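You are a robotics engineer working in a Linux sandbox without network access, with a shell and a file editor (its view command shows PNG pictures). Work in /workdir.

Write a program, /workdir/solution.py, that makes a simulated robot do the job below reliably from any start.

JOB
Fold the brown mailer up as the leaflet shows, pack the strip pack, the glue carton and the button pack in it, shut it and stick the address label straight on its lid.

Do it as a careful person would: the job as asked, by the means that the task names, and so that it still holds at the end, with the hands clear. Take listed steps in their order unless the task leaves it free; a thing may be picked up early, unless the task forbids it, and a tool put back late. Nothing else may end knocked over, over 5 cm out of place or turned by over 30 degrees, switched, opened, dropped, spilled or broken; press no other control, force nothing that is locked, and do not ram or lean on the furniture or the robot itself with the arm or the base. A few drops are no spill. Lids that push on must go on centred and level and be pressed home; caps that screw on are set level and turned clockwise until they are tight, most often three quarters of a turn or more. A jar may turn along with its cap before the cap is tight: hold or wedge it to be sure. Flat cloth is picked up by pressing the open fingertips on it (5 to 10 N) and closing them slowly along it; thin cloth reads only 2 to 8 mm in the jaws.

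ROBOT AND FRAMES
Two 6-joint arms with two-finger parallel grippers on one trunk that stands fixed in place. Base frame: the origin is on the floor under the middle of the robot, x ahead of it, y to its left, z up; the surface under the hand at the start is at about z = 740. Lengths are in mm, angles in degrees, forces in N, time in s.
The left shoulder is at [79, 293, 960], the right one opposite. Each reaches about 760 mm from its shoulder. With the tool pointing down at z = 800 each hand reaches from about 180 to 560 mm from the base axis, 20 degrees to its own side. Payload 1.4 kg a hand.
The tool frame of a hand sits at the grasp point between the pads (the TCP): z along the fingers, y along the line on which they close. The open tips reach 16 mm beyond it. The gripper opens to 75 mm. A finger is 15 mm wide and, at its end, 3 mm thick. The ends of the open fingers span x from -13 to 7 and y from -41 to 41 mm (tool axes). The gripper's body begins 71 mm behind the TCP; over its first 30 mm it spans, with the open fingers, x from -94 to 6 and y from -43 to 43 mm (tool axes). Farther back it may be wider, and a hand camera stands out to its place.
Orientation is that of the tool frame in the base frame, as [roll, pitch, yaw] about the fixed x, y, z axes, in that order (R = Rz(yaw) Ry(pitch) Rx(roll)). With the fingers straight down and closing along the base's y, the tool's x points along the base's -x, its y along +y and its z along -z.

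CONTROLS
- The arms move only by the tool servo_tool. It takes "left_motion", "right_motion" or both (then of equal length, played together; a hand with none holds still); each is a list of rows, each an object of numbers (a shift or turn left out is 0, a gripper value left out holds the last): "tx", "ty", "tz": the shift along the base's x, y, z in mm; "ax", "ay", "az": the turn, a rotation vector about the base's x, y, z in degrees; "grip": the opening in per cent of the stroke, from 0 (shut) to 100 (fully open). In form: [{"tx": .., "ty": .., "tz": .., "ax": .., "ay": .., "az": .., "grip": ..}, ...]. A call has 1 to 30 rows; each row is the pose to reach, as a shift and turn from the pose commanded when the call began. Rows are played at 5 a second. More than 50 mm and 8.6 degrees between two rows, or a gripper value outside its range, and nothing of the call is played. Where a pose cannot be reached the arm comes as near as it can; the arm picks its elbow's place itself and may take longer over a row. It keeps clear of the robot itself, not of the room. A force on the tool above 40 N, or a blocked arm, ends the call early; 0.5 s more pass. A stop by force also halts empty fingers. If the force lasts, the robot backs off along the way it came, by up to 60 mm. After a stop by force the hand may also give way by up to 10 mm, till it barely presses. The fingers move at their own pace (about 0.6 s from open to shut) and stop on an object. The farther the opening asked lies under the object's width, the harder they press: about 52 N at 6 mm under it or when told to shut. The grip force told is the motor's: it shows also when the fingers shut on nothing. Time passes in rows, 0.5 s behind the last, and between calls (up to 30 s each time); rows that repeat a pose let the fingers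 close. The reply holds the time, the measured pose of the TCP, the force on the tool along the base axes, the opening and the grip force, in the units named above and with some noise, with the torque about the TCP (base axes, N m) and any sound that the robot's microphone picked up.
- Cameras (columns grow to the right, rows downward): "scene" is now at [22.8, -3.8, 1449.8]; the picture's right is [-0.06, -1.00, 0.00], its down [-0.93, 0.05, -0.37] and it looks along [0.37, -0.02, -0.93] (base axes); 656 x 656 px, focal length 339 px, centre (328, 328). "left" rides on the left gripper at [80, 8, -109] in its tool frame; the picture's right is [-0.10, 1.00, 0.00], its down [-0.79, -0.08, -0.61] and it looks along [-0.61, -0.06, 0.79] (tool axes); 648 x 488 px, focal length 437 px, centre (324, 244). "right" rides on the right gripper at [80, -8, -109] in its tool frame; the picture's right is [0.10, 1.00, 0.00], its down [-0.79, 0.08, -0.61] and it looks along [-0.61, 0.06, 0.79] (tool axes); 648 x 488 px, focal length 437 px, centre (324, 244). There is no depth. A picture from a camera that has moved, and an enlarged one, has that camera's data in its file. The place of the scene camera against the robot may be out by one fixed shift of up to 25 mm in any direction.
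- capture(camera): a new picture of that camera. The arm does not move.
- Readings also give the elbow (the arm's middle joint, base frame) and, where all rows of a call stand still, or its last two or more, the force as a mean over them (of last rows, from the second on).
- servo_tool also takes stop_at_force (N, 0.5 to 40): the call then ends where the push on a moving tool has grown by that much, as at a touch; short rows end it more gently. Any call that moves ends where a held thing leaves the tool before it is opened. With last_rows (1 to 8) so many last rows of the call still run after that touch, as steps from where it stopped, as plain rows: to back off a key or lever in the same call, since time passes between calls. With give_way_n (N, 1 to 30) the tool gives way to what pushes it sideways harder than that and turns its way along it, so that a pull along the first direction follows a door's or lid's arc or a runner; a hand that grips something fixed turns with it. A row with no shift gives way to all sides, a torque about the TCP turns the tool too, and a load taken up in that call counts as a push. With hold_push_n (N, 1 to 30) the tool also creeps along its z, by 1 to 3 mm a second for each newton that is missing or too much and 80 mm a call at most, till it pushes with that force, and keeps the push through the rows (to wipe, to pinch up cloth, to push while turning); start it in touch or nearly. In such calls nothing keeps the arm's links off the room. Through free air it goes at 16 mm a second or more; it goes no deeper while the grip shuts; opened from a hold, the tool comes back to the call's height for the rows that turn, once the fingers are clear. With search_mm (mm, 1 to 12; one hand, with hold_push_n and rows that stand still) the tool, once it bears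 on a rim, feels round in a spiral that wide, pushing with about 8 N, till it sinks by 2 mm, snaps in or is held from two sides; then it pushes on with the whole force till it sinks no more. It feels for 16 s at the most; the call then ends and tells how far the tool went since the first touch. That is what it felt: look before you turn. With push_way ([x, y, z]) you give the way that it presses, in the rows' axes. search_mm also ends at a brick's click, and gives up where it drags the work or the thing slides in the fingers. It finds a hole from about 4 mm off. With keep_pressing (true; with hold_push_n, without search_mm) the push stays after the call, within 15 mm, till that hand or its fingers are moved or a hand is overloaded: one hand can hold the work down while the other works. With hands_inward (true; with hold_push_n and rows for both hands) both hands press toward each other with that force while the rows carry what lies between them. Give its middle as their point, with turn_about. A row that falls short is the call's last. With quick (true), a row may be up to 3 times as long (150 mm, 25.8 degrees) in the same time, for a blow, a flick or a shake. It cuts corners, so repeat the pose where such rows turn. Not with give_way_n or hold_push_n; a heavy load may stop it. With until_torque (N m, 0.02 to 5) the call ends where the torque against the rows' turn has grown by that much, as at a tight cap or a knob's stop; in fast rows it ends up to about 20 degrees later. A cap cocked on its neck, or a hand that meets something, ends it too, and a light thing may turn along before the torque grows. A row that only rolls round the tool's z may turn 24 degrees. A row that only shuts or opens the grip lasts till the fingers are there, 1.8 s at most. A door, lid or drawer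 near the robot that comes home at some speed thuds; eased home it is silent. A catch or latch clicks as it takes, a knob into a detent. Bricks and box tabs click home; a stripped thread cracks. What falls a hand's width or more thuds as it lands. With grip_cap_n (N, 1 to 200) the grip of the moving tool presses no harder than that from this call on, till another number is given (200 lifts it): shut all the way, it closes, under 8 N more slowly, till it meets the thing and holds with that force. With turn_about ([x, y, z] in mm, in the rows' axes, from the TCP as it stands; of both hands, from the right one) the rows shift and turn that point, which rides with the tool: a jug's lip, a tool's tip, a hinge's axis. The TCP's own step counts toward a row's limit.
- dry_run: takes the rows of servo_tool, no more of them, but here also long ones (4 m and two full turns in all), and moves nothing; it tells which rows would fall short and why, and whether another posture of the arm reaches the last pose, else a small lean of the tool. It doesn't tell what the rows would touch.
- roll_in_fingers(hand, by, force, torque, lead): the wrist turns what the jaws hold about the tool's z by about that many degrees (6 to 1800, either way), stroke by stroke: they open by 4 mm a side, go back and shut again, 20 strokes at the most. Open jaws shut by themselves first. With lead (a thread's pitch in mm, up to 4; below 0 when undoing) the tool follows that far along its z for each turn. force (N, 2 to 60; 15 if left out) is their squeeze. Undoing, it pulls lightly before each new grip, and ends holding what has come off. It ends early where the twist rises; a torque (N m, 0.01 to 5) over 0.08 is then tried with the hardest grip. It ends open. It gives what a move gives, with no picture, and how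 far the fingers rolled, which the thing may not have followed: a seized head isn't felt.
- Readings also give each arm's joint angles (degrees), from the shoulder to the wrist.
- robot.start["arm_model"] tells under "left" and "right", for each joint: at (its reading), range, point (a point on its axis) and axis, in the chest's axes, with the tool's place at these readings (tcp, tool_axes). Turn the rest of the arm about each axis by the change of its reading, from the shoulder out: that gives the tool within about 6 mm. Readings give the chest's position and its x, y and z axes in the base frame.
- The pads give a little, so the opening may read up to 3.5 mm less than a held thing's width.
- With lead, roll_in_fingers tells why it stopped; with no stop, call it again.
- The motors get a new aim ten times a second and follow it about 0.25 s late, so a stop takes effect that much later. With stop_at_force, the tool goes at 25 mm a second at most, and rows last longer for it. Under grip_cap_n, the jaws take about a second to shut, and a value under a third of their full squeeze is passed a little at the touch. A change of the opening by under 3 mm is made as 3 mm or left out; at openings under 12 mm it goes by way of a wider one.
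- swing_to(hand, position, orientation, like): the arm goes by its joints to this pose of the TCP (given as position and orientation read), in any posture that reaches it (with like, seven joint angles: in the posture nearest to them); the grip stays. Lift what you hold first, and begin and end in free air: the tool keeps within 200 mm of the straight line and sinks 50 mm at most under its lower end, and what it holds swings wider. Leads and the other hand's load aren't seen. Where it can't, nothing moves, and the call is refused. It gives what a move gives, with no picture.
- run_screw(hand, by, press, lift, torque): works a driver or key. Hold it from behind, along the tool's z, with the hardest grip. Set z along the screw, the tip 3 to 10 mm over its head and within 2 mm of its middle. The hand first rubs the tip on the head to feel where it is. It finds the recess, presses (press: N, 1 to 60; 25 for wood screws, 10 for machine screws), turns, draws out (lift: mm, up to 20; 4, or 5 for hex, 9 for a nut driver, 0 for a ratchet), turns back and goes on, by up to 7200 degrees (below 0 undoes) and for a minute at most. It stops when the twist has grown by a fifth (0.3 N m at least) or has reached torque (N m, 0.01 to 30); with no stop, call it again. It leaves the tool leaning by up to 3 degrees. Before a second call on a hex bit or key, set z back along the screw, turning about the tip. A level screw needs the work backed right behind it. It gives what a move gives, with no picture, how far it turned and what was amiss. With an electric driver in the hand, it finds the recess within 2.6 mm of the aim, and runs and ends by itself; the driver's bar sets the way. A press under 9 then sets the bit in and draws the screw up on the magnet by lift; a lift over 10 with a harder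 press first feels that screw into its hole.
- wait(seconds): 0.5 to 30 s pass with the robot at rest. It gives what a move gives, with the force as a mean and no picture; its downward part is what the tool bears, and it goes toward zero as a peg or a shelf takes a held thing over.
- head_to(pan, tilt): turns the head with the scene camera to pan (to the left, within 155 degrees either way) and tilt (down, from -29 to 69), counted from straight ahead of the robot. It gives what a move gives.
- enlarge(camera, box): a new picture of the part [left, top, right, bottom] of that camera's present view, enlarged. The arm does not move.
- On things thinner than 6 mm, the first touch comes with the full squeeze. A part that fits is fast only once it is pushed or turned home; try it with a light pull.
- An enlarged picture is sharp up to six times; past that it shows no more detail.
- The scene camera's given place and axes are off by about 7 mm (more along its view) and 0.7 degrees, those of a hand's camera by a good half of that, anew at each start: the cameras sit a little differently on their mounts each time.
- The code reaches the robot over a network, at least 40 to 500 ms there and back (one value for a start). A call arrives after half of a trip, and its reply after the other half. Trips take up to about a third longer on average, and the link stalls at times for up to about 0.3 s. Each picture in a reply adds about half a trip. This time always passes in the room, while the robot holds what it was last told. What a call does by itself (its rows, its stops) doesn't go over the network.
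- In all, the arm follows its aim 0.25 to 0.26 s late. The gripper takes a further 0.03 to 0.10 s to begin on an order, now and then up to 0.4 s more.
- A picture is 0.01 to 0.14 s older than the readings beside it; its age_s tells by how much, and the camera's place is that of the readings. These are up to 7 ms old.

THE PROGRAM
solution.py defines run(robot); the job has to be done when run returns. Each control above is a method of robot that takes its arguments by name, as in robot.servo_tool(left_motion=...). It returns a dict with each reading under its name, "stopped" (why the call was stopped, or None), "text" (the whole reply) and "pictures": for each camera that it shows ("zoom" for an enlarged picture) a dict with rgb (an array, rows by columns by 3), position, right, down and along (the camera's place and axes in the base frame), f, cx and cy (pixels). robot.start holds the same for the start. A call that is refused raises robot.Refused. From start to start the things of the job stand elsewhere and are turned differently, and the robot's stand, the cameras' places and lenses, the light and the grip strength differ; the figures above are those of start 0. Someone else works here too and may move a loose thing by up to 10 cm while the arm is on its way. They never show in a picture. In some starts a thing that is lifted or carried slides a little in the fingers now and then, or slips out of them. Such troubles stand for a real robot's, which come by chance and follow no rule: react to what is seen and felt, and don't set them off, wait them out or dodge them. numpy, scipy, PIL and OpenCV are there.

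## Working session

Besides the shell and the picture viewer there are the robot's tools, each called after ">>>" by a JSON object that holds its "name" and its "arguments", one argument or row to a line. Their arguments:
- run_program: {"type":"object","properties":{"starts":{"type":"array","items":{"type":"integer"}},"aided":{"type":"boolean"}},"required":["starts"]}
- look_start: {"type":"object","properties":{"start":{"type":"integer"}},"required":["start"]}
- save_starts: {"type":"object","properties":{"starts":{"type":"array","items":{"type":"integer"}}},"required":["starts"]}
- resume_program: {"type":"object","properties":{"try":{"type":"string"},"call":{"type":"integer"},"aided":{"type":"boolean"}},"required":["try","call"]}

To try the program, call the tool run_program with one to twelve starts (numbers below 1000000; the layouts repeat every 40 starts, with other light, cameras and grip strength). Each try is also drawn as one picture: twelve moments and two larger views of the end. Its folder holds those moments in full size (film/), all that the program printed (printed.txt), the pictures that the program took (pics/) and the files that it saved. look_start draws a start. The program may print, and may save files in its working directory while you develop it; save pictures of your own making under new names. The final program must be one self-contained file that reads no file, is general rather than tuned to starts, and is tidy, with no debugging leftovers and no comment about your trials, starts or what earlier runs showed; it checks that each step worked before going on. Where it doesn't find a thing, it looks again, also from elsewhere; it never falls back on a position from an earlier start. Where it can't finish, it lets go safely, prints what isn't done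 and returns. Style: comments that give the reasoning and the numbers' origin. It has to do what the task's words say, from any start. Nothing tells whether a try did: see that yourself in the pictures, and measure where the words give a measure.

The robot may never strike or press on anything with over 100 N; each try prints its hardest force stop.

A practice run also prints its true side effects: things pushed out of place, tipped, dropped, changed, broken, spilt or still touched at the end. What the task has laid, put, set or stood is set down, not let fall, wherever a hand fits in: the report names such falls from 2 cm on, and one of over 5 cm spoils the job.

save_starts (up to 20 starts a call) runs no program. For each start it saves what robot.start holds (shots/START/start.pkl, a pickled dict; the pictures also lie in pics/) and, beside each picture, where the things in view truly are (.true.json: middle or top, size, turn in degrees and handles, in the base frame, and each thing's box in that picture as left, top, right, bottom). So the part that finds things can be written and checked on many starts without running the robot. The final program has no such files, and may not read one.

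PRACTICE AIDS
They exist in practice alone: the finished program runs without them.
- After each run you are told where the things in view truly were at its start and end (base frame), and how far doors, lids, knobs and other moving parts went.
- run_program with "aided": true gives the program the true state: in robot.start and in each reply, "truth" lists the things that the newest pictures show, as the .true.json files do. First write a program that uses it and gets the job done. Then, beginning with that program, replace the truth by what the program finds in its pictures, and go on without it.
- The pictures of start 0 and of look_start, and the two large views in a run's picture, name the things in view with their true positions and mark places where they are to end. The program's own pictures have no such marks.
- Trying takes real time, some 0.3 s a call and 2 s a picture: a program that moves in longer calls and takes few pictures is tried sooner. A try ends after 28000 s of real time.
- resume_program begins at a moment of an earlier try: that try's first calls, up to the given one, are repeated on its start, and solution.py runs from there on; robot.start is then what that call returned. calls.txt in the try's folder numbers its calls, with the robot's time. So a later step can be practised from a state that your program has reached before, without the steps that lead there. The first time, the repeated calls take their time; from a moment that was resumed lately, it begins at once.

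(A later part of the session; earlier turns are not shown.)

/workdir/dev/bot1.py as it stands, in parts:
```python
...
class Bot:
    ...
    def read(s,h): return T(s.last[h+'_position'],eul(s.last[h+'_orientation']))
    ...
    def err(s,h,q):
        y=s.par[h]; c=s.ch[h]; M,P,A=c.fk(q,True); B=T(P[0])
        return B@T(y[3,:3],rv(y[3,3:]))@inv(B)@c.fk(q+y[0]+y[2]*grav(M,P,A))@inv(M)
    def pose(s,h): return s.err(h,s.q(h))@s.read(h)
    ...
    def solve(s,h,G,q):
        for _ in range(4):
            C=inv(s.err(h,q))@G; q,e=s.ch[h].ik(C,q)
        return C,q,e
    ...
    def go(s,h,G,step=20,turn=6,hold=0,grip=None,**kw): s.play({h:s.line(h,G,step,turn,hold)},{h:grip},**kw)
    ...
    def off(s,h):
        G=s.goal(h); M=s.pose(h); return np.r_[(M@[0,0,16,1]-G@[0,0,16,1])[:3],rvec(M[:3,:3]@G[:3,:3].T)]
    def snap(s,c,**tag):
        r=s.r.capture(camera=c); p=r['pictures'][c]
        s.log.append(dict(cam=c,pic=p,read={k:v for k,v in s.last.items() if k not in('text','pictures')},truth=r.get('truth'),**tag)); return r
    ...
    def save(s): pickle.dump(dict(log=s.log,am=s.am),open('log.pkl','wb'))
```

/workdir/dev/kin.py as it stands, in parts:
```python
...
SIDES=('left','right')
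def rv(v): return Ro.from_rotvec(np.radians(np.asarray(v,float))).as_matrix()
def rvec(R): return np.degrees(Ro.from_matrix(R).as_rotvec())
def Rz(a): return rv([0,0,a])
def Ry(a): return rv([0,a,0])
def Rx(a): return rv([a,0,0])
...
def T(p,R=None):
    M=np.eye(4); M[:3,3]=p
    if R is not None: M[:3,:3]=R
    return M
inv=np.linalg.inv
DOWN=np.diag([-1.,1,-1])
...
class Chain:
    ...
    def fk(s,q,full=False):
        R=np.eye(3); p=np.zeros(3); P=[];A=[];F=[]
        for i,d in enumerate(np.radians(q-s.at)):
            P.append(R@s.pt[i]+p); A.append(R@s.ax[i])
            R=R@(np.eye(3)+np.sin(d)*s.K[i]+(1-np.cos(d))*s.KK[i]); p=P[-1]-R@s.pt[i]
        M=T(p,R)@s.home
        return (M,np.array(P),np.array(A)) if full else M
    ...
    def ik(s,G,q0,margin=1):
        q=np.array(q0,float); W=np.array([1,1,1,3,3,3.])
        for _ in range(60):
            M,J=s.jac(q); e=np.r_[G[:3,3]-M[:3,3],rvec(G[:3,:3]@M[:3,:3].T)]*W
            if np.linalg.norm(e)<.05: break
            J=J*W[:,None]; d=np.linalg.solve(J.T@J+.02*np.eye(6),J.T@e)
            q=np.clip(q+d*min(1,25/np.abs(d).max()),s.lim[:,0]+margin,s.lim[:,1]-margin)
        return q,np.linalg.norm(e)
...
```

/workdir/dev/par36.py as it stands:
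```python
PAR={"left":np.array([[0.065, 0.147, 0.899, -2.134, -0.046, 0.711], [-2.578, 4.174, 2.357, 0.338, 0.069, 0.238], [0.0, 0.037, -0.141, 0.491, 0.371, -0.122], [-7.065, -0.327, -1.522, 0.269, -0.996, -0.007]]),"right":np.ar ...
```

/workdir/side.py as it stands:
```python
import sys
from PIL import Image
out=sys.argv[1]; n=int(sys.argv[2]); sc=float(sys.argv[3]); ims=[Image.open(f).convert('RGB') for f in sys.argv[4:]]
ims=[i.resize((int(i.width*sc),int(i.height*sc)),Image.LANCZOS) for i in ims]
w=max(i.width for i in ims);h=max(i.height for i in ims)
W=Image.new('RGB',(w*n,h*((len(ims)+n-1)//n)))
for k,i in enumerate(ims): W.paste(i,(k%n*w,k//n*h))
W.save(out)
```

```bash
cd /workdir; cat > dev/bot2.py <<'E'
LAG=np.array([.38,1.4,1.05,1.15,1.1,.95])
class Bot2(Bot):
    def __init__(s,robot,par=None,state=None):
        Bot.__init__(s,robot,par,state)
        s.qd=state['qd'] if state else {h:s.q(h) for h in SIDES}
        s.sg=state['sg'] if state else {h:np.zeros(6) for h in SIDES}
        s.extra=state.get('extra',{}) if state else {}
    def mark(s):
        s.states[s.last['t']]=dict(cmd=dict(s.cmd),am=s.am,qd=dict(s.qd),sg=dict(s.sg),extra=s.extra); pickle.dump(s.states,open('states.pkl','wb'))
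    def goal(s,h): return s.err(h,s.qd[h])@s.ch[h].fk(s.qd[h])
    def playq(s,Q,grips={},**kw):
        n=max(len(p) for p in Q.values()); C={h:[] for h in Q}; GR={h:[] for h in Q}; prev=dict(s.cmd)
        for k in range(n):
            c={}
            for h in Q:
                q=Q[h][min(k,len(Q[h])-1)]; s.sg[h]=np.clip(s.sg[h]+(q-s.qd[h])/.1,-1,1); s.qd[h]=q
                c[h]=s.ch[h].fk(np.clip(q+LAG*s.sg[h],s.ch[h].lim[:,0]+.3,s.ch[h].lim[:,1]-.3))
            m=int(max(np.ceil(max(np.linalg.norm(c[h][:3,3]-prev[h][:3,3])/49,np.linalg.norm(rvec(c[h][:3,:3]@prev[h][:3,:3].T))/8.4,.1)) for h in Q))
            for h in Q:
                A=prev[h]; w=rvec(c[h][:3,:3]@A[:3,:3].T); g=grips.get(h)
                for j in range(1,m+1):
                    C[h].append(T(A[:3,3]+(c[h][:3,3]-A[:3,3])*j/m,rv(w*j/m)@A[:3,:3])); GR[h].append(g if g is None or np.isscalar(g) else g[min(k,len(g)-1)])
                prev[h]=c[h]
        s.send(C,GR,**kw)
    def send(s,C,GR=None,**kw):
        for k in range(0,len(list(C.values())[0]),30):
            a={}
            for h in C:
                A=s.cmd[h]; a[h+'_motion']=rows=[dict(zip(['tx','ty','tz','ax','ay','az'],map(float,np.r_[c[:3,3]-A[:3,3],rvec(c[:3,:3]@A[:3,:3].T)]))) for c in C[h][k:k+30]]
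                for r,g in zip(rows,GR[h][k:] if GR else []):
                    if g is not None: r['grip']=float(g/.75)
            s.last=s.r.servo_tool(**a,**kw)
            for h in C: s.cmd[h]=C[h][k:k+30][-1]
            if s.last['stopped'] or 'short' in s.last['text']:
                print('STOP',s.last['stopped'],s.last['text'].split('head pan')[1][22:])
                for h in C: s.cmd[h]=s.read(h); s.qd[h]=s.q(h); s.sg[h]=np.zeros(6)
                s.mark(); break
            s.mark()
    def play(s,paths,grips={},**kw):
        Q={}
        for h,p in paths.items():
            q=s.qd[h]; Q[h]=[]
            for G in p:
                c,q,e=s.solve(h,G,q); Q[h].append(q)
                if e>.5: raise RuntimeError(f'unreachable {h} {G[:3,3]} {q} {e}')
        s.playq(Q,grips,**kw)
    def jgo(s,h,G,grip=None):
        q0=s.qd[h]; c,q1,e=s.solve(h,G,np.array([20,30,90,60,90,0.]))
        if e>.5: raise RuntimeError(f'unreachable {h} {G[:3,3]} {q1}')
        n=int(max(2,np.abs(q1-q0).max()/5)); s.playq({h:list(np.linspace(q0,q1,n+1)[1:])},{h:grip})
    def ang(s,*names):
        r=s.snap('scene'); d={t['name'].replace('brown mailer','').strip():t for t in r['truth']}; s.tr=d
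        m=d.get('',{}); print('   t',s.last['t'],m.get('centre'),m.get('yaw'),m.get('tilt'),{''.join(w[0] for w in k.split()):t['now'] for k,t in d.items() if 'now' in t and abs(t['now'])>.5}); return d
def resume(robot,par,run):
    st=pickle.load(open(f'/workdir/runs/{run}/states.pkl','rb')); t=min(st,key=lambda k:abs(k-robot.start['t'])); return Bot2(robot,par,st[t])
def at(p,R,off=(0,0,16)): return T(np.asarray(p,float)-R@off,R)
E
cat > dev/e4.py <<'E'
def run(robot):
    b=Bot2(robot,PAR); M=T([365,-1,740],Rz(6.8)); L,R=SIDES
    Rh=Rz(20)@Rx(-20)@DOWN
    b.jgo(R,M@at([0,-85,60],Rh),grip=0)
    for z in (20,10,3,-5,-15):
        b.go(R,M@at([0,-85,z],Rh),step=6); print('hold',z,(inv(M)@b.pose(R)@[0,0,16,1])[:3],b.off(R),b.last['right_force'])
    Rl=Ry(-30)@Rz(-90)@DOWN; g=30; o=np.array([2,-g/2,16])
    print(Rl@o)
    def rep(n): print(n,(inv(M)@b.pose(L)@[*o,1])[:3],b.off(L),b.last['left_force'],b.last['left_finger_gap'])
    b.jgo(L,M@at([-155,70,60],Rl,o),grip=g); rep('above')
    b.go(L,M@at([-155,70,10],Rl,o),step=8); rep('10')
    b.go(L,M@at([-155,70,-3],Rl,o),step=3); rep('down'); b.snap(L)
    b.go(L,M@at([-130,70,-3],Rl,o),step=3); rep('push'); b.snap(L); b.ang()
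    b.go(L,M@at([-128,70,15],Rl,o),step=2); rep('lift'); b.snap(L); b.ang()
    b.save()
E
cat > mk.sh <<'E'
cd /workdir; cat dev/kin.py dev/bot1.py dev/bot2.py dev/par36.py dev/$1.py > solution.py
E
sh mk.sh e4
```

```text
(no output)
```

>>> {"name": "run_program", "arguments": {
  "starts": [36],
  "aided": true
}}

```text
start 36: the program ran to its end; ended at 21 s after 16 calls; force stops 0; side effects: ml box is still touched; picture: runs/008_start36/film.png
truly, at the start (base frame, mm): brown mailer middle [365.0, -1.0, 741.0], turned -83.0 degrees; strip pack middle [617.0, 342.0, 757.0], turned -90.0 degrees; brown mailer inside top [369.0, 0.0, 743.0], turned -83.0 degrees; glue carton middle [542.0, 343.0, 757.0], turned -90.0 degrees; button pack middle [467.0, 343.0, 757.0], turned -90.0 degrees; address label middle [374.0, -343.0, 815.0], turned -82.0 degrees; brown mailer right front ear middle [280.0, -147.0, 741.0], turned to -0.0 degrees (shut 90.0, open 0.0); brown mailer right outer wall middle [382.0, -145.0, 741.0], turned to 0.0 degrees (shut 90.0, open 0.0); brown mailer front wall middle [263.0, -13.0, 741.0], turned to 0.0 degrees (shut 90.0, open 0.0); brown mailer right wall top middle [387.0, -184.0, 741.0], turned to 0.0 degrees (shut 90.0, open 0.0); brown mailer right inner wall middle [391.0, -223.0, 741.0], turned to 0.0 degrees (shut 90.0, open 0.0); brown mailer right back ear middle [482.0, -123.0, 741.0], turned to 0.0 degrees (shut 90.0, open 0.0); brown mailer back wall middle [467.0, 11.0, 741.0], turned to -0.0 degrees (shut 90.0, open 0.0); brown mailer left front ear middle [248.0, 121.0, 741.0], turned to -0.0 degrees (shut 90.0, open 0.0); label feeder middle [406.0, -338.0, 777.0], turned -82.0 degrees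; brown mailer left outer wall middle [348.0, 143.0, 741.0], turned to 0.0 degrees (shut 90.0, open 0.0)
truly, at the end (base frame, mm): brown mailer middle [365.0, -1.0, 741.0], turned -83.0 degrees; strip pack middle [617.0, 342.0, 757.0], turned -90.0 degrees; brown mailer inside top [369.0, 0.0, 743.0], turned -83.0 degrees; glue carton middle [542.0, 343.0, 757.0], turned -90.0 degrees; button pack middle [467.0, 343.0, 757.0], turned -90.0 degrees; brown mailer right outer wall middle [382.0, -145.0, 741.0], turned to 0.0 degrees (shut 90.0, open 0.0); brown mailer right wall top middle [387.0, -184.0, 741.0], turned to -0.0 degrees (shut 90.0, open 0.0); brown mailer right front ear middle [280.0, -147.0, 742.0], turned to 0.0 degrees (shut 90.0, open 0.0); brown mailer right back ear middle [482.0, -123.0, 741.0], turned to 0.0 degrees (shut 90.0, open 0.0); brown mailer front wall middle [263.0, -13.0, 741.0], turned to 0.0 degrees (shut 90.0, open 0.0); brown mailer left wall top middle [343.0, 183.0, 742.0], turned to -0.0 degrees (shut 90.0, open 0.0); brown mailer back wall middle [467.0, 11.0, 741.0], turned to 0.0 degrees (shut 90.0, open 0.0); brown mailer left inner wall middle [338.0, 222.0, 742.0], turned to -0.0 degrees (shut 90.0, open 0.0); brown mailer left outer wall middle [348.0, 143.0, 741.0], turned to -0.0 degrees (shut 90.0, open 0.0); brown mailer right inner wall middle [391.0, -223.0, 742.0], turned to -0.0 degrees (shut 90.0, open 0.0); brown mailer left front ear middle [248.0, 121.0, 742.0], turned to -0.0 degrees (shut 90.0, open 0.0)
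truly, parts that move: brown mailer right front ear turns from 90 (shut) to 0 (open) degrees: -0 at the start, -0 to -0 on the way, 0 at the end; brown mailer right outer wall turns from 90 (shut) to 0 (open) degrees: 0 at the start, 0 to 0 on the way, 0 at the end; brown mailer front wall turns from 90 (shut) to 0 (open) degrees: 0 at the start, 0 to 0 on the way, 0 at the end; brown mailer right wall top turns from 90 (shut) to 0 (open) degrees: 0 at the start, 0 to 0 on the way, -0 at the end; brown mailer right inner wall turns from 90 (shut) to 0 (open) degrees: 0 at the start, 0 to 0 on the way, -0 at the end; brown mailer right back ear turns from 90 (shut) to 0 (open) degrees: 0 at the start, 0 to 0 on the way, 0 at the end; brown mailer back wall turns from 90 (shut) to 0 (open) degrees: -0 at the start, -0 to -0 on the way, 0 at the end; brown mailer left front ear turns from 90 (shut) to 0 (open) degrees: -0 at the start, -0 to -0 on the way, -0 at the end
hold 20 [ -1.1 -85.7  20.8] [-1.  -0.8  0.8 -0.2  0.1  0.3] [0.1, -0.3, 3.0]
hold 10 [ -1.7 -85.6  10.2] [-1.6 -0.8  0.2 -0.3  0.2  0.3] [1.2, 0.4, 3.2]
hold 3 [ -1.  -84.8   4.1] [-1.   0.1  1.1 -0.1  0.1  0.3] [0.7, 0.2, 3.4]
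hold -5 [ -0.7 -84.7   0.6] [-0.7  0.2  5.7 -0.2 -0.1  0.4] [-0.1, -1.6, 6.4]
hold -15 [ -0.5 -85.2  -0.5] [-0.5 -0.2 14.5 -0.6 -0.5  0.5] [-0.3, 0.2, 10.9]
[ -5.    2.  -21.4]
STOP None 
above [-27.2 182.7 111.2] [ 0.  -0.2 -0.   0.   0.   0. ] [2.5, 0.5, 3.3] 30.0
STOP None 
10 [-26.6 183.1 111.3] [ 0.1  0.2  0.3  0.1 -0.   0. ] [0.1, 2.4, 4.6] 30.0
STOP None 
down [-26.5 182.9 111.2] [ 0.2  0.1  0.2 -0.  -0.1  0. ] [1.3, 2.5, 4.0] 30.0
STOP None 
push [-26.4 183.  110.8] [ 0.   0.4 -0.1  0.1 -0.   0. ] [0.6, 2.6, 4.4] 30.0
   t 17.3 [365.0, -1.0, 741.0] -83.0 0 {}
STOP None 
lift [-26.3 182.8 110.7] [ 0.1  0.3 -0.2 -0.  -0.1  0.1] [1.0, 2.8, 3.6] 30.0
   t 19.6 [365.0, -1.0, 741.0] -83.0 0 {}
```

```bash
cd /workdir; ls runs/008_start36/film runs/008_start36/pics | tr '\n' ' '; python3 side.py v/a.png 2 1 runs/008_start36/film/11* $(ls runs/008_start36/pics/*scene.png | tail -1); sed -i "s/print('STOP',s.last\['stopped'\],s.last\['text'\].split('head pan')\[1\]\[22:\])/print('STOP',s.last['stopped'],[l for l in s.last['text'].split(chr(10)) if 'short' in l or 'stopped' in l])/" dev/bot2.py; grep -n STOP dev/bot2.py
```

```text
runs/008_start36/film: 00_0s.png 01_0s.png 02_5s.png 03_5s.png 04_13s.png 05_13s.png 06_18s.png 07_18s.png 08_20s.png 09_20s.png 10_21s.png 11_21s.png  runs/008_start36/pics: 000_left.json 000_left.png 000_right.json 000_right.png 000_scene.json 000_scene.png 012_left.json 012_left.png 014_left.json 014_left.png 015_scene.json 015_scene.png 017_left.json 017_left.png 018_scene.json 018_scene.png 35:                print('STOP',s.last['stopped'],[l for l in s.last['text'].split(chr(10)) if 'short' in l or 'stopped' in l])
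```

View /workdir/v/a.png

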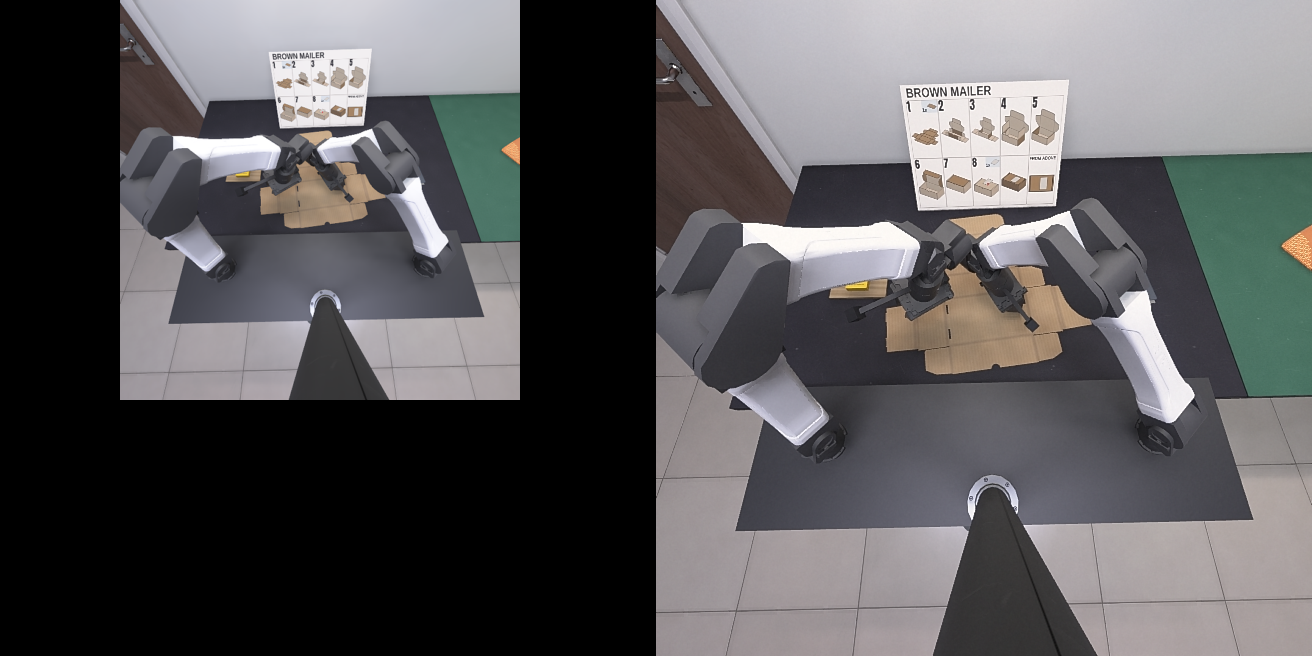

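```bash
cd /workdir; cat >> dev/bot2.py <<'E'
def ori(az,tilt,cam):
    """fingers lean by tilt toward azimuth az; camera side toward azimuth cam"""
    return rv(np.array([np.sin(np.radians(az)),-np.cos(np.radians(az)),0])*tilt)@Rz(cam-180)@DOWN
E
cat > dev/e4.py <<'E'
def run(robot):
    b=Bot2(robot,PAR); M=T([365,-1,740],Rz(6.8)); L,R=SIDES
    Rh=ori(90,35,-90)
    b.jgo(R,M@at([-30,-80,60],Rh),grip=0)
    b.go(R,M@at([-30,-80,-15],Rh),step=6)
    Rl=ori(0,30,90); g=30; o=np.array([2,g/2,16])
    print(Rl@o)
    def rep(n): print(n,(inv(M)@b.pose(L)@[*o,1])[:3],b.off(L),b.last['left_force'],b.last['left_finger_gap'])
    b.jgo(L,M@at([-155,70,60],Rl,o),grip=g); rep('above')
    b.go(L,M@at([-155,70,10],Rl,o),step=8); rep('10')
    b.go(L,M@at([-155,70,-3],Rl,o),step=3); rep('down'); b.snap(L)
    b.go(L,M@at([-130,70,-3],Rl,o),step=3); rep('push'); b.snap(L); b.ang()
    b.go(L,M@at([-128,70,15],Rl,o),step=2); rep('lift'); b.snap(L); b.ang()
    b.save()
E
sh mk.sh e4
```

```text
(no output)
```

>>> {"name": "run_program", "arguments": {
  "starts": [36],
  "aided": true
}}

```text
start 36: the program ran to its end; ended at 20 s after 12 calls; force stops 0; side effects: ml box is still touched; picture: runs/009_start36/film.png
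truly, at the start (base frame, mm): brown mailer middle [365.0, -1.0, 741.0], turned -83.0 degrees; strip pack middle [617.0, 342.0, 757.0], turned -90.0 degrees; brown mailer inside top [369.0, 0.0, 743.0], turned -83.0 degrees; glue carton middle [542.0, 343.0, 757.0], turned -90.0 degrees; button pack middle [467.0, 343.0, 757.0], turned -90.0 degrees; address label middle [374.0, -343.0, 815.0], turned -82.0 degrees; brown mailer right front ear middle [280.0, -147.0, 741.0], turned to -0.0 degrees (shut 90.0, open 0.0); brown mailer right outer wall middle [382.0, -145.0, 741.0], turned to 0.0 degrees (shut 90.0, open 0.0); brown mailer front wall middle [263.0, -13.0, 741.0], turned to 0.0 degrees (shut 90.0, open 0.0); brown mailer right wall top middle [387.0, -184.0, 741.0], turned to 0.0 degrees (shut 90.0, open 0.0); brown mailer right inner wall middle [391.0, -223.0, 741.0], turned to 0.0 degrees (shut 90.0, open 0.0); brown mailer right back ear middle [482.0, -123.0, 741.0], turned to 0.0 degrees (shut 90.0, open 0.0); brown mailer back wall middle [467.0, 11.0, 741.0], turned to -0.0 degrees (shut 90.0, open 0.0); brown mailer left front ear middle [248.0, 121.0, 741.0], turned to -0.0 degrees (shut 90.0, open 0.0); label feeder middle [406.0, -338.0, 777.0], turned -82.0 degrees; brown mailer left outer wall middle [348.0, 143.0, 741.0], turned to 0.0 degrees (shut 90.0, open 0.0)
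truly, at the end (base frame, mm): brown mailer middle [365.0, 0.0, 741.0], turned -83.0 degrees; strip pack middle [617.0, 342.0, 757.0], turned -90.0 degrees; brown mailer inside top [369.0, 0.0, 743.0], turned -83.0 degrees; glue carton middle [542.0, 343.0, 757.0], turned -90.0 degrees; button pack middle [467.0, 343.0, 757.0], turned -90.0 degrees; address label middle [374.0, -343.0, 815.0], turned -82.0 degrees; brown mailer right outer wall middle [382.0, -144.0, 741.0], turned to 0.0 degrees (shut 90.0, open 0.0); brown mailer left front ear middle [248.0, 122.0, 742.0], turned to -0.0 degrees (shut 90.0, open 0.0); brown mailer right front ear middle [280.0, -146.0, 742.0], turned to 0.0 degrees (shut 90.0, open 0.0); brown mailer right wall top middle [387.0, -184.0, 742.0], turned to -0.0 degrees (shut 90.0, open 0.0); brown mailer front wall middle [263.0, -12.0, 741.0], turned to 0.0 degrees (shut 90.0, open 0.0); brown mailer right inner wall middle [391.0, -223.0, 742.0], turned to -0.0 degrees (shut 90.0, open 0.0); brown mailer right back ear middle [482.0, -122.0, 741.0], turned to 0.0 degrees (shut 90.0, open 0.0); brown mailer left outer wall middle [348.0, 144.0, 742.0], turned to -0.0 degrees (shut 90.0, open 0.0); brown mailer back wall middle [468.0, 12.0, 742.0], turned to -0.0 degrees (shut 90.0, open 0.0); brown mailer left wall top middle [343.0, 183.0, 742.0], turned to -0.0 degrees (shut 90.0, open 0.0)
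truly, parts that move: brown mailer right front ear turns from 90 (shut) to 0 (open) degrees: -0 at the start, -0 to -0 on the way, 0 at the end; brown mailer right outer wall turns from 90 (shut) to 0 (open) degrees: 0 at the start, 0 to 0 on the way, 0 at the end; brown mailer front wall turns from 90 (shut) to 0 (open) degrees: 0 at the start, 0 to 0 on the way, 0 at the end; brown mailer right wall top turns from 90 (shut) to 0 (open) degrees: 0 at the start, 0 to 0 on the way, -0 at the end; brown mailer right inner wall turns from 90 (shut) to 0 (open) degrees: 0 at the start, 0 to 0 on the way, -0 at the end; brown mailer right back ear turns from 90 (shut) to 0 (open) degrees: 0 at the start, 0 to 0 on the way, 0 at the end; brown mailer back wall turns from 90 (shut) to 0 (open) degrees: -0 at the start, -0 to -0 on the way, -0 at the end; brown mailer left front ear turns from 90 (shut) to 0 (open) degrees: -0 at the start, -0 to -0 on the way, -0 at the end
[21.   2.  -6.4]
STOP None ["left hand out of reach, approached as far as the arm can: row 22 (row 22: the arm would meet the robot's body; short by 23.0 mm and 4.0 degrees)"]
above [-93.4 103.2  76. ] [-0.   0.1 -0.2  0.1 -0.   0. ] [0.2, 0.0, 3.8] 30.0
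STOP None ["left hand out of reach, approached as far as the arm can: row 4 (row 4: the arm would meet the robot's body; short by 7.0 mm and 1.0 degrees)"]
10 [-106.7  102.5   55.6] [-0.1 -0.1 -0.2 -0.1 -0.   0. ] [0.4, -0.7, 4.0] 30.0
STOP None ["left hand out of reach, approached as far as the arm can: row 1 (row 1: the arm would meet the robot's body; short by 13.0 mm and 1.0 degrees)"]
down [-106.7  102.5   55.5] [-0.2  0.3 -0.2  0.1  0.1 -0.1] [2.0, -0.1, 3.5] 30.0
STOP None ["left hand out of reach, approached as far as the arm can: row 1 (row 1: the arm would meet the robot's body; short by 11.0 mm and 2.0 degrees)"]
push [-106.8  102.6   55.3] [-0.3  0.4 -0.3  0.1  0.1 -0.1] [1.6, -0.7, 3.5] 30.0
   t 17.4 [365.0, 0.0, 741.0] -83.0 0 {}
STOP None ["left hand out of reach, approached as far as the arm can: row 1 (row 1: the arm would meet the robot's body; short by 10.0 mm and 2.0 degrees)"]
lift [-106.9  102.8   55.3] [-0.  -0.3  0.3 -0.   0.  -0.1] [1.0, -0.7, 3.7] 30.0
   t 19.3 [365.0, 0.0, 741.0] -83.0 0 {}
```

```bash
cd /workdir
cat > dev/e4.py <<'E'
def run(robot):
    b=Bot2(robot,PAR); M=T([365,-1,740],Rz(6.8)); L,R=SIDES
    Rh=ori(80,40,-120)
    b.jgo(R,M@at([0,40,60],Rh),grip=0)
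    b.go(R,M@at([0,40,-15],Rh),step=6)
    Rl=ori(-90,30,180); g=30; o=np.array([2,g/2,16])
    print(Rl@o)
    def rep(n): print(n,(inv(M)@b.pose(L)@[*o,1])[:3],b.off(L),b.last['left_force'],b.last['left_finger_gap'])
    b.jgo(L,M@at([0,275,60],Rl,o),grip=g); rep('above')
    b.go(L,M@at([0,275,10],Rl,o),step=8); rep('10')
    b.go(L,M@at([0,275,-3],Rl,o),step=3); rep('down'); b.snap(L)
    b.go(L,M@at([0,248,-3],Rl,o),step=3); rep('push'); b.snap(L); b.ang()
    b.go(L,M@at([0,246,15],Rl,o),step=2); rep('lift'); b.snap(L); b.ang()
    b.save()
E
sh mk.sh e4
```

```text
(no output)
```

>>> {"name": "run_program", "arguments": {
  "starts": [36],
  "aided": true
}}

```text
start 36: the program ran to its end; ended at 21 s after 12 calls; force stops 0; side effects: ml box is still touched; ml box left inner is still touched; picture: runs/010_start36/film.png
truly, at the start (base frame, mm): brown mailer middle [365.0, -1.0, 741.0], turned -83.0 degrees; strip pack middle [617.0, 342.0, 757.0], turned -90.0 degrees; brown mailer inside top [369.0, 0.0, 743.0], turned -83.0 degrees; glue carton middle [542.0, 343.0, 757.0], turned -90.0 degrees; button pack middle [467.0, 343.0, 757.0], turned -90.0 degrees; address label middle [374.0, -343.0, 815.0], turned -82.0 degrees; brown mailer right front ear middle [280.0, -147.0, 741.0], turned to -0.0 degrees (shut 90.0, open 0.0); brown mailer right outer wall middle [382.0, -145.0, 741.0], turned to 0.0 degrees (shut 90.0, open 0.0); brown mailer front wall middle [263.0, -13.0, 741.0], turned to 0.0 degrees (shut 90.0, open 0.0); brown mailer right wall top middle [387.0, -184.0, 741.0], turned to 0.0 degrees (shut 90.0, open 0.0); brown mailer right inner wall middle [391.0, -223.0, 741.0], turned to 0.0 degrees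 (shut 90.0, open 0.0); brown mailer right back ear middle [482.0, -123.0, 741.0], turned to 0.0 degrees (shut 90.0, open 0.0); brown mailer back wall middle [467.0, 11.0, 741.0], turned to -0.0 degrees (shut 90.0, open 0.0); brown mailer left front ear middle [248.0, 121.0, 741.0], turned to -0.0 degrees (shut 90.0, open 0.0); label feeder middle [406.0, -338.0, 777.0], turned -82.0 degrees; brown mailer left outer wall middle [348.0, 143.0, 741.0], turned to 0.0 degrees (shut 90.0, open 0.0)
truly, at the end (base frame, mm): brown mailer middle [369.0, 9.0, 741.0], turned -84.0 degrees; strip pack middle [617.0, 342.0, 757.0], turned -90.0 degrees; brown mailer inside top [373.0, 10.0, 743.0], turned -84.0 degrees; glue carton middle [542.0, 343.0, 757.0], turned -90.0 degrees; brown mailer left inner wall middle [344.0, 232.0, 745.0], turned to 1.0 degrees (shut 90.0, open 0.0); brown mailer left wall top middle [348.0, 193.0, 743.0], turned to 1.1 degrees (shut 90.0, open 0.0); brown mailer front wall middle [267.0, -2.0, 742.0], turned to 0.0 degrees (shut 90.0, open 0.0); brown mailer back wall middle [471.0, 21.0, 741.0], turned to 0.0 degrees (shut 90.0, open 0.0); brown mailer left outer wall middle [353.0, 153.0, 742.0], turned to 1.2 degrees (shut 90.0, open 0.0); brown mailer left front ear middle [253.0, 132.0, 742.0], turned to 0.0 degrees (shut 90.0, open 0.0); brown mailer left back ear middle [455.0, 155.0, 742.0], turned to 0.0 degrees (shut 90.0, open 0.0); brown mailer right outer wall middle [385.0, -135.0, 741.0], turned to 0.0 degrees (shut 90.0, open 0.0); brown mailer right front ear middle [283.0, -137.0, 742.0], turned to -0.0 degrees (shut 90.0, open 0.0); brown mailer lid middle [572.0, 32.0, 742.0], turned to -0.0 degrees (shut 90.0, open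 0.0); brown mailer right wall top middle [390.0, -175.0, 742.0], turned to -0.0 degrees (shut 90.0, open 0.0); order picking board middle [542.0, 343.0, 744.0], turned -90.0 degrees
truly, parts that move: brown mailer right front ear turns from 90 (shut) to 0 (open) degrees: -0 at the start, -0 to -0 on the way, -0 at the end; brown mailer right outer wall turns from 90 (shut) to 0 (open) degrees: 0 at the start, 0 to 0 on the way, 0 at the end; brown mailer front wall turns from 90 (shut) to 0 (open) degrees: 0 at the start, 0 to 0 on the way, 0 at the end; brown mailer right wall top turns from 90 (shut) to 0 (open) degrees: 0 at the start, 0 to 0 on the way, -0 at the end; brown mailer right inner wall turns from 90 (shut) to 0 (open) degrees: 0 at the start, 0 to 0 on the way, 0 at the end; brown mailer right back ear turns from 90 (shut) to 0 (open) degrees: 0 at the start, 0 to 0 on the way, 0 at the end; brown mailer back wall turns from 90 (shut) to 0 (open) degrees: -0 at the start, -0 to -0 on the way, 0 at the end; brown mailer left front ear turns from 90 (shut) to 0 (open) degrees: -0 at the start, -0 to -0 on the way, 0 at the end
[ -2.    5.  -21.4]
above [-13.  275.7  57.2] [-13.1  -0.9  -2.9   0.2   1.7  -1.2] [-0.2, 0.3, 3.5] 30.0
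10 [ -3.5 273.    9.6] [-3.2 -2.4 -0.4 -0.3  0.6 -0.2] [0.3, 2.1, 4.3] 30.0
down [ -2.7 273.    0.5] [-2.4 -2.3  3.5 -0.3  0.6 -0.2] [-0.7, 1.8, 8.9] 30.0
push [ -0.6 265.1   0.5] [-2.5 16.7  2.9  2.3  0.5  0.7] [4.6, 10.3, 3.7] 30.5
   t 16.4 [369.0, 9.0, 741.0] -84.0 0 {}
lift [ -0.9 264.6   6.8] [-3.  18.  -9.1  3.7  0.8  0.2] [-1.7, 7.7, -4.2] 30.8
   t 20.1 [369.0, 9.0, 741.0] -84.0 0 {'liw': 1.0, 'lwt': 1.1, 'low': 1.2}
```

```bash
cd /workdir; python3 side.py v/a.png 3 .9 $(ls runs/010_start36/pics/*left.png | tail -3); tail -3 runs/010_start36/calls.txt
cat > dev/e5.py <<'E'
def run(robot):
    b=resume(robot,PAR,'010_start36'); M=T([369,9,740],Rz(6)); L,R=SIDES
    g=30; o=np.array([2,g/2,16])
    def rep(n):
        d={t['name'].replace('brown mailer','').strip():t for t in b.last.get('truth',[])}
        print(n,(inv(M)@b.pose(L)@[*o,1])[:3],b.off(L)[:3],b.last['left_force'],{''.join(w[0] for w in k.split()):t['now'] for k,t in d.items() if 'now' in t and abs(t['now'])>.5})
    def arc(a,r,tilt): return M@at([0,108.3+r*np.cos(np.radians(a)),1.4+r*np.sin(np.radians(a))],ori(-90,tilt,180),o)
    b.go(L,arc(10,138,35),step=2); rep('up')
    b.go(L,arc(15,125,45),step=3); rep('in'); b.snap(L); b.ang()
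    for a in (30,45,60,75,90):
        b.go(L,arc(a,125,45-a/3),step=6); rep(a)
    b.ang()
    for a in (75,60,45,30):
        b.go(L,arc(a,125,45-a/3),step=6); rep(a)
    b.ang()
    b.last=robot.wait(seconds=10); rep('wait'); b.ang()
    b.save()
E
sh mk.sh e5
```

```text
10 20.1 s servo_tool
11 20.3 s capture
12 20.7 s capture
```

View /workdir/v/a.png

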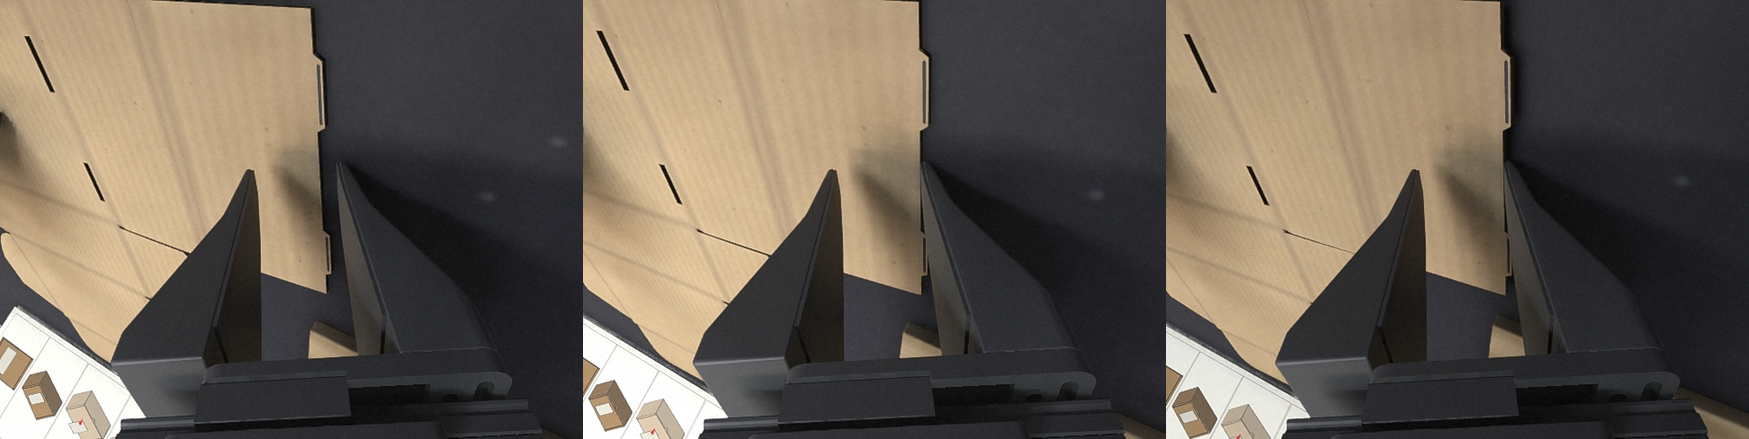

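>>> {"name": "resume_program", "arguments": {
  "try": "010_start36",
  "call": 12,
  "aided": true
}}

```text
start 36: the program ran to its end; ended at 56 s after 17 calls; force stops 0; side effects: ml box is still touched; picture: runs/011_start36/film.png
truly, at the start (base frame, mm): brown mailer middle [365.0, -1.0, 741.0], turned -83.0 degrees; strip pack middle [617.0, 342.0, 757.0], turned -90.0 degrees; brown mailer inside top [369.0, 0.0, 743.0], turned -83.0 degrees; glue carton middle [542.0, 343.0, 757.0], turned -90.0 degrees; button pack middle [467.0, 343.0, 757.0], turned -90.0 degrees; address label middle [374.0, -343.0, 815.0], turned -82.0 degrees; brown mailer right front ear middle [280.0, -147.0, 741.0], turned to -0.0 degrees (shut 90.0, open 0.0); brown mailer right outer wall middle [382.0, -145.0, 741.0], turned to 0.0 degrees (shut 90.0, open 0.0); brown mailer front wall middle [263.0, -13.0, 741.0], turned to 0.0 degrees (shut 90.0, open 0.0); brown mailer right wall top middle [387.0, -184.0, 741.0], turned to 0.0 degrees (shut 90.0, open 0.0); brown mailer right inner wall middle [391.0, -223.0, 741.0], turned to 0.0 degrees (shut 90.0, open 0.0); brown mailer right back ear middle [482.0, -123.0, 741.0], turned to 0.0 degrees (shut 90.0, open 0.0); brown mailer back wall middle [467.0, 11.0, 741.0], turned to -0.0 degrees (shut 90.0, open 0.0); brown mailer left front ear middle [248.0, 121.0, 741.0], turned to -0.0 degrees (shut 90.0, open 0.0); label feeder middle [406.0, -338.0, 777.0], turned -82.0 degrees; brown mailer left outer wall middle [348.0, 143.0, 741.0], turned to 0.0 degrees (shut 90.0, open 0.0)
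truly, at the end (base frame, mm): brown mailer middle [369.0, 10.0, 741.0], turned -84.0 degrees; strip pack middle [617.0, 342.0, 757.0], turned -90.0 degrees; brown mailer inside top [373.0, 11.0, 743.0], turned -84.0 degrees; glue carton middle [542.0, 343.0, 757.0], turned -90.0 degrees; button pack middle [467.0, 343.0, 757.0], turned -90.0 degrees; brown mailer left inner wall middle [344.0, 233.0, 743.0], turned to 0.9 degrees (shut 90.0, open 0.0); brown mailer left wall top middle [349.0, 194.0, 742.0], turned to 0.8 degrees (shut 90.0, open 0.0); brown mailer front wall middle [267.0, -1.0, 742.0], turned to 0.0 degrees (shut 90.0, open 0.0); brown mailer left outer wall middle [353.0, 154.0, 741.0], turned to 0.0 degrees (shut 90.0, open 0.0); brown mailer back wall middle [472.0, 22.0, 741.0], turned to 0.0 degrees (shut 90.0, open 0.0); brown mailer left front ear middle [253.0, 133.0, 742.0], turned to 0.0 degrees (shut 90.0, open 0.0); brown mailer left back ear middle [455.0, 156.0, 742.0], turned to 0.0 degrees (shut 90.0, open 0.0); brown mailer right outer wall middle [385.0, -134.0, 741.0], turned to 0.0 degrees (shut 90.0, open 0.0); brown mailer right front ear middle [283.0, -136.0, 742.0], turned to -0.0 degrees (shut 90.0, open 0.0); brown mailer right back ear middle [485.0, -113.0, 742.0], turned to 0.0 degrees (shut 90.0, open 0.0); brown mailer lid middle [572.0, 33.0, 742.0], turned to -0.0 degrees (shut 90.0, open 0.0)
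truly, parts that move: brown mailer right front ear turns from 90 (shut) to 0 (open) degrees: -0 at the start, -0 to -0 on the way, -0 at the end; brown mailer right outer wall turns from 90 (shut) to 0 (open) degrees: 0 at the start, 0 to 0 on the way, 0 at the end; brown mailer front wall turns from 90 (shut) to 0 (open) degrees: 0 at the start, 0 to 0 on the way, 0 at the end; brown mailer right wall top turns from 90 (shut) to 0 (open) degrees: 0 at the start, 0 to 0 on the way, -0 at the end; brown mailer right inner wall turns from 90 (shut) to 0 (open) degrees: 0 at the start, 0 to 0 on the way, 0 at the end; brown mailer right back ear turns from 90 (shut) to 0 (open) degrees: 0 at the start, 0 to 0 on the way, 0 at the end; brown mailer back wall turns from 90 (shut) to 0 (open) degrees: -0 at the start, -0 to -0 on the way, 0 at the end; brown mailer left front ear turns from 90 (shut) to 0 (open) degrees: -0 at the start, -0 to -0 on the way, 0 at the end
up [ -0.1 244.4  23.9] [-0.   0.2 -1.5] [-7.4, -2.2, 1.8] {'liw': 0.9, 'lwt': 0.8}
in [ -0.2 228.6  33.2] [-0.1 -0.5 -0.6] [-5.4, -4.5, 2.3] {'liw': 0.9, 'lwt': 0.8}
   t 25.3 [369.0, 9.0, 741.0] -84.0 0 {'liw': 0.9, 'lwt': 0.8}
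30 [  0.9 216.5  63.5] [ 0.9  0.1 -0.3] [0.1, 1.6, -4.6] {'liw': 0.9, 'lwt': 0.8}
45 [ -0.3 199.4  88.5] [-0.6  2.7 -1.3] [-0.1, 1.4, -4.9] {'lwt': 0.8, 'liw': 0.9}
60 [ -0.8 172.3 107.5] [-1.   1.4 -2.2] [0.0, 0.5, -5.7] {'lwt': 0.8, 'liw': 0.9}
75 [  0.1 142.2 119.2] [-0.1  1.6 -3. ] [-8.8, 3.2, -0.1] {'lwt': 0.8, 'liw': 0.9}
90 [ -0.1 109.  125.3] [-0.2  0.7 -1.2] [-8.5, 4.3, -1.1] {'lwt': 0.8, 'liw': 0.9}
   t 36.3 [369.0, 10.0, 741.0] -84.0 0 {'lwt': 0.8, 'liw': 0.9}
75 [ -0.3 140.2 119.9] [-0.2 -0.5 -2.4] [8.8, -3.2, 0.6] {'lwt': 0.8, 'liw': 0.9}
60 [ -0.4 169.1 108.5] [-0.2 -1.7 -1.2] [7.8, -1.4, 0.2] {'lwt': 0.8, 'liw': 0.9}
45 [ -1.3 197.1  89.3] [-1.3  0.2 -0.6] [1.1, -0.8, 3.6] {'lwt': 0.8, 'liw': 0.9}
30 [ -2.  216.6  62.5] [-1.8 -0.2 -1.5] [0.8, -1.1, 3.7] {'liw': 0.9, 'lwt': 0.8}
   t 44.8 [369.0, 10.0, 741.0] -84.0 0 {'liw': 0.9, 'lwt': 0.8}
wait [ -2.5 216.9  61.3] [-2.4  0.1 -2.6] [0.5, -0.8, 3.9] {'liw': 0.9, 'lwt': 0.8}
   t 55.9 [369.0, 10.0, 741.0] -84.0 0 {'liw': 0.9, 'lwt': 0.8}
```

```bash
cd /workdir
python3 - <<'E'
s=open('dev/bot2.py').read()
s=s.replace("            s.mark()\n    def play(","            s.mark(); s.rec=getattr(s,'rec',[])+[{h:(s.ch[h].ik(s.cmd[h],s.q(h))[0],s.q(h),s.last[h+'_force'],s.last[h+'_ft_torque']) for h in SIDES}]\n    def play(")
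s=s.replace("def resume(","""    def an(s):
        d={t['name'].replace('brown mailer','').strip():t for t in s.last.get('truth',[])}; m=d.get('',{})
        return ' '.join([str(m.get('centre'))+str(m.get('yaw'))]+[''.join(w[0] for w in k.split())+'='+str(t['now']) for k,t in sorted(d.items()) if 'now' in t and abs(t['now'])>.25])
    def save(s): pickle.dump(dict(log=s.log,am=s.am,rec=s.rec),open('log.pkl','wb'))
def resume(""")
open('dev/bot2.py','w').write(s)
E
cat > dev/e6.py <<'E'
def run(robot):
    b=Bot2(robot,PAR); M=T([365,-1,740],Rz(6.8)); L,R=SIDES
    Rh=ori(80,15,-120)
    b.jgo(R,M@at([0,-20,60],Rh),grip=0)
    b.go(R,M@at([0,-20,-20],Rh),step=6); print(b.an(),b.off(R),b.last['right_force'])
    g=40; o=np.array([2,g/2,16])
    def rep(n): print(n,(inv(M)@b.pose(L)@[*o,1])[:3],b.last['left_force'],b.an())
    for u,v0,v1,tilt,over in ((0,108.3,258,5,9),(-97,105,166,25,9),(97,105,167,45,9)):
        Rl=ori(-90,tilt,180); r=v1-v0
        b.jgo(L,M@at([u,v1+10,60],Rl,o),grip=g)
        b.go(L,M@at([u,v1+10,10],Rl,o),step=8)
        b.go(L,M@at([u,v1+10,-3],Rl,o),step=3); b.snap(L)
        b.go(L,M@at([u,v1-over,-3],Rl,o),step=3); rep('push')
        for z in (5,10,15,20,30,40):
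            b.go(L,M@at([u,v0+np.sqrt(r*r-z*z)-over,z],Rl,o),step=2); rep(z)
        b.snap(L)
        b.go(L,M@at([u,v1+15,45],Rl,o),step=5); rep('off')
    b.save()
E
sh mk.sh e6
```

```text
(no output)
```

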